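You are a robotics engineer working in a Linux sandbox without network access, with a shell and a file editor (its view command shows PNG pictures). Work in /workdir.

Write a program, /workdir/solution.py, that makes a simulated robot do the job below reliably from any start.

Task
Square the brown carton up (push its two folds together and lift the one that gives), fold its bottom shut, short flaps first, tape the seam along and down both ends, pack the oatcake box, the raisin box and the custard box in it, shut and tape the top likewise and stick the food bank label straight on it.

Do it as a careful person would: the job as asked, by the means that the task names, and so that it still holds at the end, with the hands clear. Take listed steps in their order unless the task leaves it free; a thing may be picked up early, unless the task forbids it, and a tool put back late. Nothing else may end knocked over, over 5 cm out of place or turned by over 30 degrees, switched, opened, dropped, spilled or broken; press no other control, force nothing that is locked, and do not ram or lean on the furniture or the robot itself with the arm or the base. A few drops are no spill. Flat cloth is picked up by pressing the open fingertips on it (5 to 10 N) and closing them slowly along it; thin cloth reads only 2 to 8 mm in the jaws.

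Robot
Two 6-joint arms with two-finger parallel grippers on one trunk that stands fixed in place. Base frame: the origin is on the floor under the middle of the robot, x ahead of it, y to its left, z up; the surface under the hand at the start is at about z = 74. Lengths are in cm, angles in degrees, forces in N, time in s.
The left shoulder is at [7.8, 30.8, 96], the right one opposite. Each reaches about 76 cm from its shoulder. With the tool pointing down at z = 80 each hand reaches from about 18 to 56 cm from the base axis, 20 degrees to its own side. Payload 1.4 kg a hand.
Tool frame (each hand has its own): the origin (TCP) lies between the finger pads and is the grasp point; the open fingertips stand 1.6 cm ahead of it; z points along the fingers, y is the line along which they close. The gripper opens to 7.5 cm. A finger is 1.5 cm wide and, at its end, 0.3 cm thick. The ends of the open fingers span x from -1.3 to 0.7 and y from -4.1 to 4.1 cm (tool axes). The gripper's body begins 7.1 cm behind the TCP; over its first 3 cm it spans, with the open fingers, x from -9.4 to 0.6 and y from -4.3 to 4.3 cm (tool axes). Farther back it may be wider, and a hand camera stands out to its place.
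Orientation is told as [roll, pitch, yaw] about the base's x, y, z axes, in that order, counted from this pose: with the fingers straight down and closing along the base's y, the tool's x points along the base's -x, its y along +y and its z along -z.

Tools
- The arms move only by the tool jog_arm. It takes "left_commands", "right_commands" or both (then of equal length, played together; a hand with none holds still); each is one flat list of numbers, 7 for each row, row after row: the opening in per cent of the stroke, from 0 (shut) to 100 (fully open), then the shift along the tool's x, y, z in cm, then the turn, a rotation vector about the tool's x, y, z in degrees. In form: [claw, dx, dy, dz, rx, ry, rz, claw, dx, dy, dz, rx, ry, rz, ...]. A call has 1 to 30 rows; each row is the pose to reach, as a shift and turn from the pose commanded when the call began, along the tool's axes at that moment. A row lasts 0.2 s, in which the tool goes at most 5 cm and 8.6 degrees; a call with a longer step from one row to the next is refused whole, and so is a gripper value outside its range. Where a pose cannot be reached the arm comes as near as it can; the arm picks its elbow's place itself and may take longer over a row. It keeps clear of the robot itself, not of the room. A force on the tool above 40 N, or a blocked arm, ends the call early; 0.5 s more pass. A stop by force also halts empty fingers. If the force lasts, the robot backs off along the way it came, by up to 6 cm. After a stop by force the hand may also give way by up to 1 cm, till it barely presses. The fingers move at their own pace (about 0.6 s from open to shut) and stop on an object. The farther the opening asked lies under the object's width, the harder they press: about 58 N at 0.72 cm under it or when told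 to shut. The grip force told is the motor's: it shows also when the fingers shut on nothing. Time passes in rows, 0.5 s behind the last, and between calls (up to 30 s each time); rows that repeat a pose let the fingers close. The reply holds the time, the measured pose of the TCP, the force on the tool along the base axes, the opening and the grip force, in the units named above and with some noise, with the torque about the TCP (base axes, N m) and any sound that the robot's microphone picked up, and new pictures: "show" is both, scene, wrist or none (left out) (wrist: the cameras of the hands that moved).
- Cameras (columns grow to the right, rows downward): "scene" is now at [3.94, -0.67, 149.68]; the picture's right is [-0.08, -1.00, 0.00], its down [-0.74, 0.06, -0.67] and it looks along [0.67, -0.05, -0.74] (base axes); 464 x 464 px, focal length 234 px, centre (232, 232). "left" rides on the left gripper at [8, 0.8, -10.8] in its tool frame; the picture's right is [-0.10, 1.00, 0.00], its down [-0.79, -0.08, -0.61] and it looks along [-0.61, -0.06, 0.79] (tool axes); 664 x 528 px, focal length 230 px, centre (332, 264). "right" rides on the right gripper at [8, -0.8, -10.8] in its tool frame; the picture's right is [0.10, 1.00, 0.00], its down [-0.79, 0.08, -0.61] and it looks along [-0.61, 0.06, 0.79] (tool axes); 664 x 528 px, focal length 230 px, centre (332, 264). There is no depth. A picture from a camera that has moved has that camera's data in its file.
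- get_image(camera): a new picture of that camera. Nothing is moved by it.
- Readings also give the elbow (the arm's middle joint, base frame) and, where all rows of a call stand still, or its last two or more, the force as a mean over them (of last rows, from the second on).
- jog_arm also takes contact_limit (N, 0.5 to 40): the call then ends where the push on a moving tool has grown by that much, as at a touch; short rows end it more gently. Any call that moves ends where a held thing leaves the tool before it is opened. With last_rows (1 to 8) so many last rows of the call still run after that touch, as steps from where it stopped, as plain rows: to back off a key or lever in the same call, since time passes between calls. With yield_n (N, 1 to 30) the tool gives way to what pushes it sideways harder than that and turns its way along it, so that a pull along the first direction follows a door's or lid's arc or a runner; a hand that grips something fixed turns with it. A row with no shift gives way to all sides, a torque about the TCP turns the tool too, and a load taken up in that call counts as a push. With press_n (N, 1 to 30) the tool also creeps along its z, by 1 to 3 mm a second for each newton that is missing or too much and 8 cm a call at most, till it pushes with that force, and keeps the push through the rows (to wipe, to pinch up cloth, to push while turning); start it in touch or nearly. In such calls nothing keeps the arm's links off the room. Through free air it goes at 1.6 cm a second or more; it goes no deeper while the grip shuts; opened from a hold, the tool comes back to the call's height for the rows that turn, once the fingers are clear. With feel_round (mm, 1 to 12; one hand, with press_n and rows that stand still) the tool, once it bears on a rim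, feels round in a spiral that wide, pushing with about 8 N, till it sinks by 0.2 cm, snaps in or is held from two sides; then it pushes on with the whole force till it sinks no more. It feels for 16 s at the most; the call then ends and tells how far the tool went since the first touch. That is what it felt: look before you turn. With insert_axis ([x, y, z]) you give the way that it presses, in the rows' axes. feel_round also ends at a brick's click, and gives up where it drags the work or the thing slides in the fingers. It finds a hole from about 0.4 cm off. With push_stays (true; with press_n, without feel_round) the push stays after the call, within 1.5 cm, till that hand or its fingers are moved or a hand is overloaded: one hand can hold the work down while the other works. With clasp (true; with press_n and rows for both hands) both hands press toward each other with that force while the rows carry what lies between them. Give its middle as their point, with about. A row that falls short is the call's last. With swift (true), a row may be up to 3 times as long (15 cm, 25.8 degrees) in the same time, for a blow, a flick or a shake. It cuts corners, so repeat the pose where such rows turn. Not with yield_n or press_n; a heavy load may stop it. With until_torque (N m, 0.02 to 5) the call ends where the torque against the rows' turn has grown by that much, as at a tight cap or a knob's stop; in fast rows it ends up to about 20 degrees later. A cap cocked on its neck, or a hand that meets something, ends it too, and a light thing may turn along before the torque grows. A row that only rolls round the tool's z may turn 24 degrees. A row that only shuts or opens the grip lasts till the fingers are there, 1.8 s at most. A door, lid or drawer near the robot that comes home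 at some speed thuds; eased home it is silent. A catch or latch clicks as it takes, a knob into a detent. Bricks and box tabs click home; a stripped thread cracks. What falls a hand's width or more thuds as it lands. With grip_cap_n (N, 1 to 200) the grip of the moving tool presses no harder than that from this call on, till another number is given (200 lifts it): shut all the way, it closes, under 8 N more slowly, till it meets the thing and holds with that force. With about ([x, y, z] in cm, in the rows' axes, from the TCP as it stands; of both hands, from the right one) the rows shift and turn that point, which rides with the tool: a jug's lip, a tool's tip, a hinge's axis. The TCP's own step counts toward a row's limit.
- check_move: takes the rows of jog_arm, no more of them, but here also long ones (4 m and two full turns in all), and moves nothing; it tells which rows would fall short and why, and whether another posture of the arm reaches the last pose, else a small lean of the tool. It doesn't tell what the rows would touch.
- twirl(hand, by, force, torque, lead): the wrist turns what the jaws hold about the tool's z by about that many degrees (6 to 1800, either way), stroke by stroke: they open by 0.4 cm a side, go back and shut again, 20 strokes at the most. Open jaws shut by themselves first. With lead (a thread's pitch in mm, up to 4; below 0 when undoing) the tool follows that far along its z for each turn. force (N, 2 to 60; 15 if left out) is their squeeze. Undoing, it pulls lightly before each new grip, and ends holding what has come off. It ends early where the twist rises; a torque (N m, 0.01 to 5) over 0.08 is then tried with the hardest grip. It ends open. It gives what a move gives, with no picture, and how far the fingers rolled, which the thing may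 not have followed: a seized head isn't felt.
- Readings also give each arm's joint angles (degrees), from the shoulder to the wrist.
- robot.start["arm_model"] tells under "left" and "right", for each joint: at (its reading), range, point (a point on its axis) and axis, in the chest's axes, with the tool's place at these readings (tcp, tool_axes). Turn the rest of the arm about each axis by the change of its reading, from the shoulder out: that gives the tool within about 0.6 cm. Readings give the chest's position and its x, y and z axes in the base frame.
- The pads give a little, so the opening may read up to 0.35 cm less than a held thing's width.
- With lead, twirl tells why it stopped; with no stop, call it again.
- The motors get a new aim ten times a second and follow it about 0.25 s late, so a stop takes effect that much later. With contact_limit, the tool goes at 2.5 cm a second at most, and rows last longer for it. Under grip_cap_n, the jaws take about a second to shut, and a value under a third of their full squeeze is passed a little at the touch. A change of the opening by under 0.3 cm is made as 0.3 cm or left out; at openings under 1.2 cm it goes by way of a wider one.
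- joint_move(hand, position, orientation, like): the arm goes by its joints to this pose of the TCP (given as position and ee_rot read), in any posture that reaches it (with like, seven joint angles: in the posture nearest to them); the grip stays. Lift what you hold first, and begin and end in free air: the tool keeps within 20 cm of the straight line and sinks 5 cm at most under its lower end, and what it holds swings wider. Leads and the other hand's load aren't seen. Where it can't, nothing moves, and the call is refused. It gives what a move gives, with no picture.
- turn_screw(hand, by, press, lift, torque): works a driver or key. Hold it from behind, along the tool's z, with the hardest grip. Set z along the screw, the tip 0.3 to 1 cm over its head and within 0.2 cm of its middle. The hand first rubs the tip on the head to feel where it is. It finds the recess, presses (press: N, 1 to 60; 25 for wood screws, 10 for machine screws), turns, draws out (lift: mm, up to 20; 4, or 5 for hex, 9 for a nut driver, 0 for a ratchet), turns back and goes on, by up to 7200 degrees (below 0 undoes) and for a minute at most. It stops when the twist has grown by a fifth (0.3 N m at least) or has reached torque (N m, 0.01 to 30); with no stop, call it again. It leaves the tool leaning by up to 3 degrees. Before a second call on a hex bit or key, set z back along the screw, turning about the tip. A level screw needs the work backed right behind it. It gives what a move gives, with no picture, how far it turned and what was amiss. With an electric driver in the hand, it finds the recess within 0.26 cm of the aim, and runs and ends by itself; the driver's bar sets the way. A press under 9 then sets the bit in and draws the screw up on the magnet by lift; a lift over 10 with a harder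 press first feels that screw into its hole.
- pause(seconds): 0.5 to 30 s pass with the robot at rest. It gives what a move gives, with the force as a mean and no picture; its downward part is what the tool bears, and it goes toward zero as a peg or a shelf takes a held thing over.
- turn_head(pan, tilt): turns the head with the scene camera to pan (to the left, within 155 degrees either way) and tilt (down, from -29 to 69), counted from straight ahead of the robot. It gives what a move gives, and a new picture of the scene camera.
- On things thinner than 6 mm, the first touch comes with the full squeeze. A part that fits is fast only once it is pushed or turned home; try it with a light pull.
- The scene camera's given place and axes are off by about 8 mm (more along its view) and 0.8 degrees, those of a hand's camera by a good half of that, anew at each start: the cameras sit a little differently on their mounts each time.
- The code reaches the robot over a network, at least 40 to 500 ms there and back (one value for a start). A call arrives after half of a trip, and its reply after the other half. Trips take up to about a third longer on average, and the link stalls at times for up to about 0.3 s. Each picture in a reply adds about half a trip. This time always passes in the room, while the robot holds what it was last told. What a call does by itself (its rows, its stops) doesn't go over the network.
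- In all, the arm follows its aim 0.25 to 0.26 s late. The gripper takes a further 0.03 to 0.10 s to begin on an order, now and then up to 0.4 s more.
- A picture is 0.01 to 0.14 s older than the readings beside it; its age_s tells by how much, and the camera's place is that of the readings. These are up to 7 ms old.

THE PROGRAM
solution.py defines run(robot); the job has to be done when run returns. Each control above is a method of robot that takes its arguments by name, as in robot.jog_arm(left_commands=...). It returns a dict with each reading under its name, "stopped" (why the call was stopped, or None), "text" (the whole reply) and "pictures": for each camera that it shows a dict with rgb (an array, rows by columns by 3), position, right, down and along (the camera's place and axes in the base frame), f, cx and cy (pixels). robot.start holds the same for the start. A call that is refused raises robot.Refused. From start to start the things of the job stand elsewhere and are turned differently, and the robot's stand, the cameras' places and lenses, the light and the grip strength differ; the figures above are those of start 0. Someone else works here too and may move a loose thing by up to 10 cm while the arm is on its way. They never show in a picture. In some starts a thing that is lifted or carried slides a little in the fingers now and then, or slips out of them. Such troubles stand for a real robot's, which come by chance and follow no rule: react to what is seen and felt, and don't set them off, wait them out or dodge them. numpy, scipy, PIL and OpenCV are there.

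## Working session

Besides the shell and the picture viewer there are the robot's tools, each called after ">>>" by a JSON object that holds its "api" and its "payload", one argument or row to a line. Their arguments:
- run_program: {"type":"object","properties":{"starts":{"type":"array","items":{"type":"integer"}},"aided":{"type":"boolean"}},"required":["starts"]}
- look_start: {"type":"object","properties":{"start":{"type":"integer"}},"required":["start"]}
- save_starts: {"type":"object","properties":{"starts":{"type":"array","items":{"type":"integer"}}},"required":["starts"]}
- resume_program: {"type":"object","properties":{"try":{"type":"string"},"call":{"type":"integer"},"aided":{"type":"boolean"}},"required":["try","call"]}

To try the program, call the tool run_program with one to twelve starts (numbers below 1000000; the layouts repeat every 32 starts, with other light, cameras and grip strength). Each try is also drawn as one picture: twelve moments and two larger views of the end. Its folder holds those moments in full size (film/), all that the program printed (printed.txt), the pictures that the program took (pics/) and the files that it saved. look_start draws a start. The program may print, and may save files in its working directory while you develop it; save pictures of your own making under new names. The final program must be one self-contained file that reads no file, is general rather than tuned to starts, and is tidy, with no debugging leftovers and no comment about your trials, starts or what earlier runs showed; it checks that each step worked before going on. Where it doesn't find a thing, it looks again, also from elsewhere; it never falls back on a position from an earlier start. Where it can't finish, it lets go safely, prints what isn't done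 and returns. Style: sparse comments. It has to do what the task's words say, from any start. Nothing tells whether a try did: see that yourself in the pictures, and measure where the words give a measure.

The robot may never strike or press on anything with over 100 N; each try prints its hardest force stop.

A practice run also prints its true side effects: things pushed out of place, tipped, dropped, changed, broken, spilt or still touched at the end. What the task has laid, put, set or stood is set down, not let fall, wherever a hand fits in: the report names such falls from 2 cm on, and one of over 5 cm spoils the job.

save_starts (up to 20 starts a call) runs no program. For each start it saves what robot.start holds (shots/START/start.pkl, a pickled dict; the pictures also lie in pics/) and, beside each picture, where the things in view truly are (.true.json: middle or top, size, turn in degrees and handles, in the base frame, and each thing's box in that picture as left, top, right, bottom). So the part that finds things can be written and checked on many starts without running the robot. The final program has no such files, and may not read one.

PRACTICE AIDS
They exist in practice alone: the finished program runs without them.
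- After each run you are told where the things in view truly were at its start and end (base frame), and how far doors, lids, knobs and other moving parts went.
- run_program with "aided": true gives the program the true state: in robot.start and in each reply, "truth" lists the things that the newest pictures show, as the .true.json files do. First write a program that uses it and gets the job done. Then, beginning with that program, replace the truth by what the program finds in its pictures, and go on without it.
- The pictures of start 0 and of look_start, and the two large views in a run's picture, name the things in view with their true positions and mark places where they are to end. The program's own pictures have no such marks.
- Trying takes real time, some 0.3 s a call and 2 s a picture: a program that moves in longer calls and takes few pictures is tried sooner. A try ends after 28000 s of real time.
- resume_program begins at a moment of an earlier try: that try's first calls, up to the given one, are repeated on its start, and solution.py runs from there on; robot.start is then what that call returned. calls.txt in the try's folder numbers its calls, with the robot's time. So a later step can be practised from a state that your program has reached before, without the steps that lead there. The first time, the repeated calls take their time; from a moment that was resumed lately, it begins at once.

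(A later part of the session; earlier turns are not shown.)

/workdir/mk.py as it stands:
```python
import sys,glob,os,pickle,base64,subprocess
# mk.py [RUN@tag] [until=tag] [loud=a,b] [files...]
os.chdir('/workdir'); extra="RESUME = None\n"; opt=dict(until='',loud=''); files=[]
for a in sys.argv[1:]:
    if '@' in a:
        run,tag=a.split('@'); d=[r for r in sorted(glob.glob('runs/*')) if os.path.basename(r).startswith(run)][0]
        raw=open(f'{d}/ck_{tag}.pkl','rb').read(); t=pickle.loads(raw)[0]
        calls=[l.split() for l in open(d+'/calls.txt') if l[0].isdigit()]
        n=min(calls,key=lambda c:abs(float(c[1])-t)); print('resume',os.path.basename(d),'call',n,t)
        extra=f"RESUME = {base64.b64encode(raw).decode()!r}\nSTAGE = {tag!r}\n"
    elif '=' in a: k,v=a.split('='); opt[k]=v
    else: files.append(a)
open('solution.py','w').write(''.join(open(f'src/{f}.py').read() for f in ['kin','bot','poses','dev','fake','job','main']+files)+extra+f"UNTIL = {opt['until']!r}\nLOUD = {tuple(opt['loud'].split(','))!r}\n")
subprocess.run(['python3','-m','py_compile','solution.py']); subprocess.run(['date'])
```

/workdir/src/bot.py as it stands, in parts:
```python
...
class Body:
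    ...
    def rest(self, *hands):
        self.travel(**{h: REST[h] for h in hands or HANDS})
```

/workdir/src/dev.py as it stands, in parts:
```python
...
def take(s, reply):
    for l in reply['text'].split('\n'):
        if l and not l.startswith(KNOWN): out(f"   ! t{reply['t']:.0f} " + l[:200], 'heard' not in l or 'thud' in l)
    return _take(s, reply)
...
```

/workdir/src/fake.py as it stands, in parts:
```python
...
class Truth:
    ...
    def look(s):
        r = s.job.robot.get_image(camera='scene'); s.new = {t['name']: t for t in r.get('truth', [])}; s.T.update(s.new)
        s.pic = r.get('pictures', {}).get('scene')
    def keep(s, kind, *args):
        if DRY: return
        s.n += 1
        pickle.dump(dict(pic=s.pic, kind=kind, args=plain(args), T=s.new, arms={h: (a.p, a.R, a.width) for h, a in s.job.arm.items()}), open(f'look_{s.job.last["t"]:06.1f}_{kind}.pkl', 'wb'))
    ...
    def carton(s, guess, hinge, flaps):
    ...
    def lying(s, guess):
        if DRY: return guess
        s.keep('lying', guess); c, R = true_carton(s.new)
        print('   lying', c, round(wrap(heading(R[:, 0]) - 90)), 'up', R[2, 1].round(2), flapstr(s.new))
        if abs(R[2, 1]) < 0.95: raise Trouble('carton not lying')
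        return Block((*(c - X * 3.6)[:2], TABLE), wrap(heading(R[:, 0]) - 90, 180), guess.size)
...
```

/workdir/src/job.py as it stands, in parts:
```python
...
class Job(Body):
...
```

>>> {"api": "resume_program", "payload": {
  "try": "067_start27",
  "call": 162,
  "aided": true
}}

```text
start 27: the program crashed; ended at 465 s after 71 calls; force stops 0; side effects: none; picture: runs/068_start27/film.png
truly, at the start (base frame, cm): brown carton middle [43.8, -4.0, 74.2], turned -91.0 degrees; oatcake box middle [36.5, 20.0, 76.0], turned -87.0 degrees; brown carton inside top [39.3, -3.9, 81.8], turned -91.0 degrees; raisin box middle [46.7, 25.9, 75.8], turned 72.0 degrees; custard box middle [58.1, 17.8, 76.1], turned 4.0 degrees; food bank label middle [69.0, 10.0, 81.5], turned -90.0 degrees; brown carton front bottom flap middle [34.9, -3.8, 74.2], turned to 0.0 degrees (shut 90.0, open 0.0); brown carton left bottom flap middle [35.3, -0.3, 74.8], turned to 0.0 degrees (shut 90.0, open 0.0); brown carton back bottom flap middle [34.7, -18.8, 75.1], turned to 0.0 degrees (shut 90.0, open 0.0); brown carton left wall middle [43.8, -0.4, 74.8], turned to 2.0 degrees (shut 90.0, open 0.0); brown carton back wall middle [43.6, -18.9, 75.1], turned to 178.0 degrees (shut 90.0, open 0.0); brown carton front top flap middle [52.6, -4.1, 74.2], turned to 0.0 degrees (shut 90.0, open 0.0); brown carton left top flap middle [52.3, -0.5, 74.8], turned to 0.0 degrees (shut 90.0, open 0.0); brown carton back top flap middle [52.5, -19.1, 75.1], turned to 0.0 degrees (shut 90.0, open 0.0); red tape gun middle [53.4, -39.6, 76.9], turned 10.0 degrees
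truly, at the end (base frame, cm): brown carton middle [45.4, -0.9, 74.2], turned 89.0 degrees; oatcake box middle [40.2, 38.5, 76.0], turned -89.0 degrees; raisin box middle [31.3, 40.6, 75.8], turned 91.0 degrees; custard box middle [52.2, 42.6, 76.1], turned 0.0 degrees; food bank label middle [69.0, 10.0, 81.5], turned -90.0 degrees; brown carton left top flap middle [36.6, -12.1, 81.9], turned to -0.0 degrees (shut 90.0, open 0.0)
truly, parts that move: brown carton front bottom flap turns from 90 (shut) to 0 (open) degrees: 0 at the start, 0 to 90.3 on the way, 90.3 at the end; brown carton left bottom flap turns from 90 (shut) to 0 (open) degrees: 0 at the start, 0 to 153.5 on the way, 90 at the end; brown carton back bottom flap turns from 90 (shut) to 0 (open) degrees: 0 at the start, -0.4 to 90.3 on the way, 90.2 at the end; brown carton left wall turns from 90 (shut) to 0 (open) degrees: 2 at the start, 2 to 92.4 on the way, 91.2 at the end; brown carton back wall turns from 90 (shut) to 0 (open) degrees: 178 at the start, 87.6 to 178 on the way, 88.8 at the end; brown carton front top flap turns from 90 (shut) to 0 (open) degrees: 0 at the start, -0.5 to 1.8 on the way, 0.8 at the end; brown carton left top flap turns from 90 (shut) to 0 (open) degrees: 0 at the start, 0 to 0 on the way, -0 at the end; brown carton back top flap turns from 90 (shut) to 0 (open) degrees: 0 at the start, -0.4 to 1.3 on the way, 0.3 at the end
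[clasp t320] -0.14 Le[0.  0.2 -0. ] Re[0.2 -0.2 0.1] bbf=90 fbf=90 lbf=90 lw=91 rbf=90
[swung t324] Le[0.6 0.1 0.2] Re[0.3 -0.4 0.5] bbf=90 fbf=90 lbf=90 lw=91 rbf=90
   carton [39.8 -1.  86.6] -142 up -1.0 lw=91
[clasp t341] -0.04 Le[0.2 0.2 0.1] Re[-0.2 -0.1 -0. ] bbf=90 fbf=90 lbf=90 lw=91 rbf=90
[swung t345] Le[1. 0.5 0.3] Re[-0.1 -0.6 0.2] bbf=90 fbf=90 lbf=90 lw=91 rbf=90
   carton [39.1 -1.2 86.6] -56 up -1.0 lw=91
[clasp t362] -0.12 Le[0.3 0.1 0.1] Re[-0.2 0.1 0.2] bbf=90 fbf=90 lbf=90 lw=91 rbf=90
[swung t366] Le[0.7 -0.  0.1] Re[-0.3 0.1 0.1] bbf=90 fbf=90 lbf=90 lw=91 rbf=90
   carton [38.1 -0.7 86.6] -6 up -1.0 lw=91
turn1 374.0
[held t382] Le[-0. -0.1 0.2] bbf=90 fbf=90 lbf=90 lw=91 rbf=90
   roller off [ 1.1 -0.2  0. ]
[wall t409] [-0.1 -12.8 -6. ] Le[-0. -0.1 0.2] Re[-0.3 -1.8 -0.5] bbf=90 fbf=90 lbf=90
[up t412] -0.4 [0.1 -12.1 -0.5] Le[-0.1 -0.2 0.3] Re[0.2 0.6 -0.1] bbf=90 fbf=90 lbf=90
[up t413] 0.2 [0.1 -12.1  0.1] Le[-0.1 -0.2 0.3] Re[0.2 0.7 -0.1] bbf=90 fbf=90 lbf=90
[up t414] 0.8 [0.4 -8.6 2.2] Le[-0.1 -0.2 0.2] Re[0.8 4.1 1.4] bbf=90 fbf=90 lbf=90
[top t420] [-0.6 1.4 1.7] Le[-0.1 -0.2 0.2] Re[-0.6 0. -0.5] bbf=90 fbf=90 lbf=90
   no carton truth
tape2 443.9
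[clasp t450] -0.35 Le[-0.1 -0. -0. ] Re[-0.  0.1 0.1] bbf=90 fbf=90 lbf=90 rbf=90
[toppled t451] 0 Le[-0.1 -0. -0. ] Re[0.1 0.1 0.1] bbf=90 fbf=90 lbf=90 rbf=90
[toppled t453] 20 Le[-0.  0.1 -0.3] Re[-0.3 0.1 -0.2] bbf=90 fbf=90 lbf=90
[toppled t454] 40 Le[0.1 0.1 -0.3] Re[-0.2 0.1 -0.1] bbf=90 fbf=90
[toppled t456] 55 Le[0. 0. 0.2] Re[-0.  0.1 0.2] bbf=90 fbf=90
[toppled t457] 70 Le[0.6 -0.1 1.3] Re[0.3 0. 0.7] 
[toppled t459] 90 Le[0.5 -0.2 0.9] Re[-0.  0.  0.1] 
Traceback (most recent call last):
  File "solution.py", line 1188, in run
    try: getattr(b, f)(*args)
         ~~~~~~~~~~~~~^^^^^^^
  File "solution.py", line 1115, in turn_upright
    self.things['carton'] = self.see.lying(self.things['carton'])
                            ~~~~~~~~~~~~~~^^^^^^^^^^^^^^^^^^^^^^^
  File "solution.py", line 631, in lying
    s.keep('lying', guess); c, R = true_carton(s.new)
                            ^^^^
TypeError: cannot unpack non-iterable NoneType object
```

```bash
cd /workdir && ls runs/068*/pics | grep png | tr '\n' ' '; ls runs/068*/look*; python3 - <<'E'
import pickle,glob
from PIL import Image
fs=sorted(glob.glob('runs/068*/look*carton.pkl')+glob.glob('runs/068*/look*lying.pkl'))
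ims=[Image.fromarray(pickle.load(open(f,'rb'))['pic']['rgb']).crop((160,100,330,260)).resize((425,400),Image.LANCZOS) for f in fs]
M=Image.new('RGB',(425*3,800))
for k,i in enumerate(ims): M.paste(i,(k%3*425,k//3*400))
M.save('tmp/m.png')
E
```

```text
208_scene.png 218_scene.png 229_scene.png 232_scene.png 238_right.png 246_scene.png 264_scene.png 268_scene.png 269_scene.png 270_scene.png 271_scene.png 272_scene.png 273_scene.png 276_scene.png runs/068_start27/look_0331.4_carton.pkl
runs/068_start27/look_0352.2_carton.pkl
runs/068_start27/look_0374.0_carton.pkl
runs/068_start27/look_0404.2_roller.pkl
runs/068_start27/look_0443.9_carton.pkl
runs/068_start27/look_0465.1_lying.pkl
```

View /workdir/tmp/m.png

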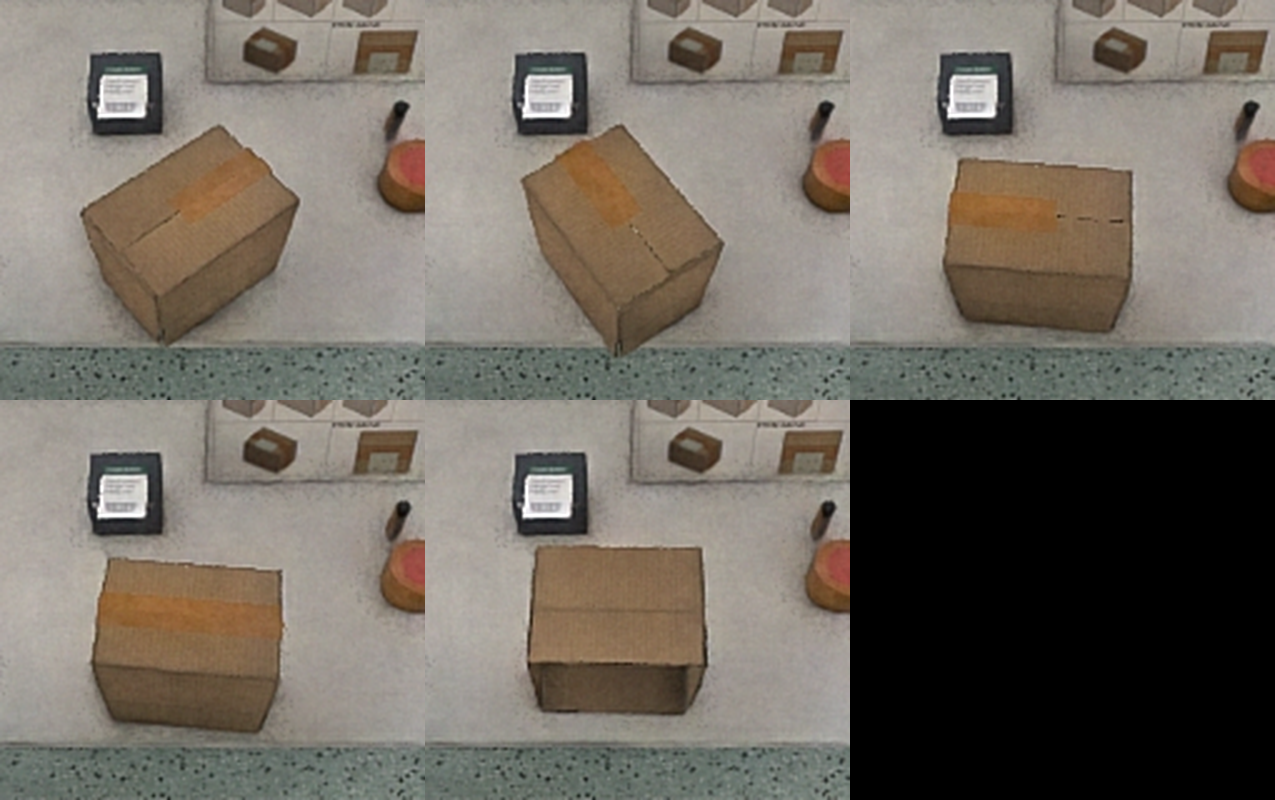

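```bash
cd /workdir && ls shots | tr '\n' ' '; python3 - <<'E'
from PIL import Image
M=Image.new('RGB',(8*232,4*200))
for n in range(32):
    M.paste(Image.open(f'shots/{n}/pics/000_scene.png').crop((0,64,464,464)).resize((232,200),Image.LANCZOS),(n%8*232,n//8*200))
M.save('tmp/m.png')
E
cat shots/3/pics/000_scene.json; echo; python3 -c "
import json;d=json.load(open('shots/3/pics/000_scene.true.json'));print({k:v for k,v in d.items() if k!='things'});[print(t) for t in d['things']]" | cut -c1-330
```

```text
0 1 10 11 12 13 14 15 16 17 18 19 2 20 21 22 23 24 25 26 27 28 29 3 30 31 4 5 6 7 8 9 {"position": [3.64, 1.92, 149.54], "right": [0.2269, -0.9739, 0.0], "down": [-0.7364, -0.1715, -0.6545], "along": [0.6374, 0.1485, -0.7561], "f": 190.0, "cx": 232.0, "cy": 232.0, "age_s": 0.121}
{'time_s': 0.0}
{'name': 'brown carton', 'centre': [47.0, -7.5, 74.2], 'size': [22.0, 10.1, 0.4], 'yaw': -90.0, 'tilt': 0, 'foot_top_z': [74.0, 74.3]}
{'name': 'oatcake box', 'centre': [34.4, 17.0, 76.0], 'size': [13.0, 5.6, 4.0], 'yaw': 64.0, 'tilt': 0, 'foot_top_z': [74.0, 78.0], 'box': [197, 273, 230, 306]}
{'name': 'brown carton inside', 'top': [42.5, -7.5, 81.8], 'size': [20.8, 13.8], 'yaw': -90.0}
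{'name': 'raisin box', 'centre': [47.7, 17.2, 75.8], 'size': [10.0, 5.4, 3.6], 'yaw': 84.0, 'tilt': 0, 'foot_top_z': [74.0, 77.6], 'box': [212, 253, 234, 271]}
{'name': 'custard box', 'centre': [58.7, 15.9, 76.1], 'size': [11.0, 5.5, 4.2], 'yaw': -134.0, 'tilt': 0, 'foot_top_z': [74.0, 78.2], 'box': [220, 231, 241, 255]}
{'name': 'food bank label', 'centre': [69.0, 5.0, 81.5], 'size': [7.6, 11.4, 0.0], 'yaw': -90.0, 'tilt': 0, 'foot_top_z': [81.4, 81.6], 'box': [247, 214, 266, 233]}
{'name': 'brown carton front bottom flap', 'centre': [38.1, -7.5, 74.2], 'handles': [[35.1, -3.9, 74.2]], 'moves': 'turns', 'axis': [0.0, 1.0, 0.0], 'pivot': [41.9, -7.5, 74.2], 'now': 0.0, 'shut_open': [90.0, 0.0], 'box': [247, 289, 303, 311]}
{'name': 'brown carton back bottom flap', 'centre': [38.1, -22.5, 75.1], 'handles': [[35.1, -26.1, 75.1]], 'moves': 'turns', 'axis': [0.0, -1.0, 0.0], 'pivot': [41.9, -22.5, 75.1], 'now': 0.0, 'shut_open': [90.0, 0.0], 'box': [286, 288, 345, 319]}
{'name': 'brown carton left bottom flap', 'centre': [38.5, -4.0, 74.8], 'handles': [[35.5, -6.4, 74.9]], 'moves': 'turns', 'axis': [0.0, -1.0, 0.03], 'pivot': [42.3, -4.0, 74.8], 'now': 0.0, 'shut_open': [90.0, 0.0], 'box': [247, 280, 285, 305]}
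{'name': 'brown carton back wall', 'centre': [47.0, -22.5, 75.1], 'moves': 'turns', 'axis': [-1.0, 0.0, 0.0], 'pivot': [47.0, -33.5, 74.9], 'now': 178.0, 'shut_open': [90.0, 0.0], 'box': [286, 269, 344, 300]}
{'name': 'brown carton left wall', 'centre': [47.0, -4.0, 74.8], 'moves': 'turns', 'axis': [-1.0, 0.0, 0.0], 'pivot': [47.0, -11.5, 74.9], 'now': 2.0, 'shut_open': [90.0, 0.0], 'box': [250, 261, 287, 287]}
{'name': 'brown carton front top flap', 'centre': [55.9, -7.5, 74.2], 'handles': [[58.9, -7.5, 74.2]], 'moves': 'turns', 'axis': [0.0, -1.0, 0.0], 'pivot': [52.1, -7.5, 74.2], 'now': 0.0, 'shut_open': [90.0, 0.0]}
{'name': 'brown carton left top flap', 'centre': [55.5, -4.0, 74.8], 'handles': [[58.5, -4.0, 74.8]], 'moves': 'turns', 'axis': [0.0, 1.0, -0.03], 'pivot': [51.7, -4.0, 74.8], 'now': 0.0, 'shut_open': [90.0, 0.0], 'box': [254, 248, 287, 267]}
{'name': 'brown carton back top flap', 'centre': [55.9, -22.5, 75.1], 'handles': [[58.9, -22.5, 75.1]], 'moves': 'turns', 'axis': [0.0, 1.0, 0.0], 'pivot': [52.1, -22.5, 75.1], 'now': 0.0, 'shut_open': [90.0, 0.0], 'box': [332, 261, 339, 276]}
{'name': 'red tape gun', 'centre': [53.4, -44.6, 76.9], 'size': [30.7, 12.5, 5.8], 'yaw': 10.0, 'tilt': 0, 'foot_top_z': [74.0, 79.8], 'handles': [[44.5, -47.9, 76.9]], 'box': [348, 262, 397, 317]}
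```

View /workdir/tmp/m.png

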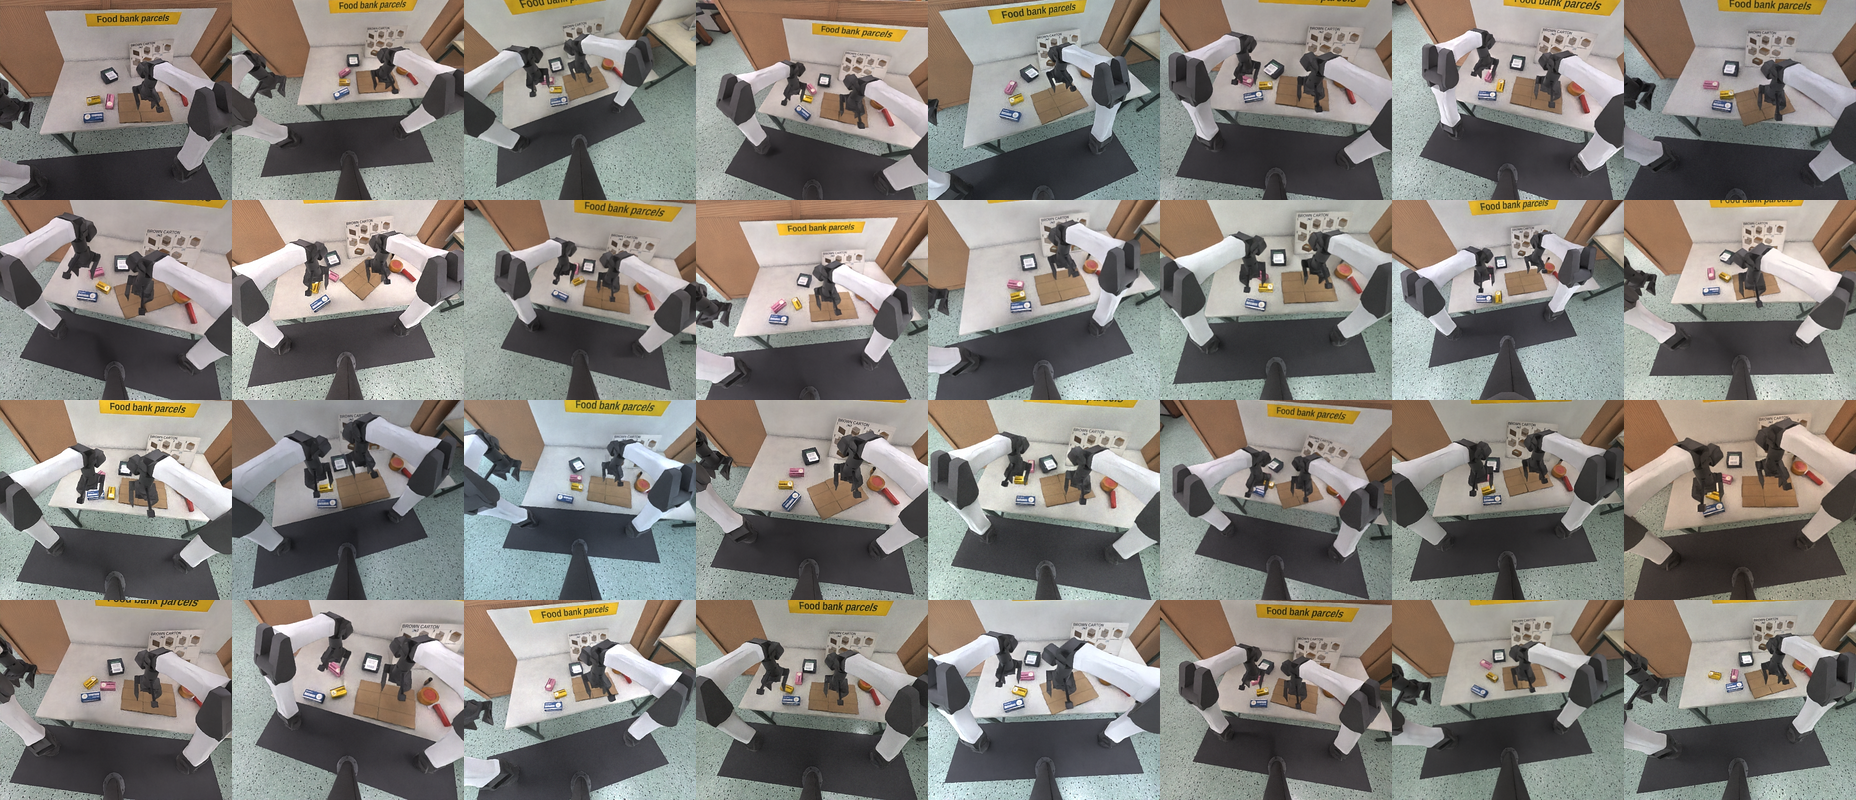

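```bash
cd /workdir && cat > src/x1.py <<'E'
def run(robot):
    b = Job(robot); b.rest(); b.take(robot.turn_head(pan=0, tilt=69)); b.see.look(); b.see.keep('table')
E
python3 mk.py x1
```

```text
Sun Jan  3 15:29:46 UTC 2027
```

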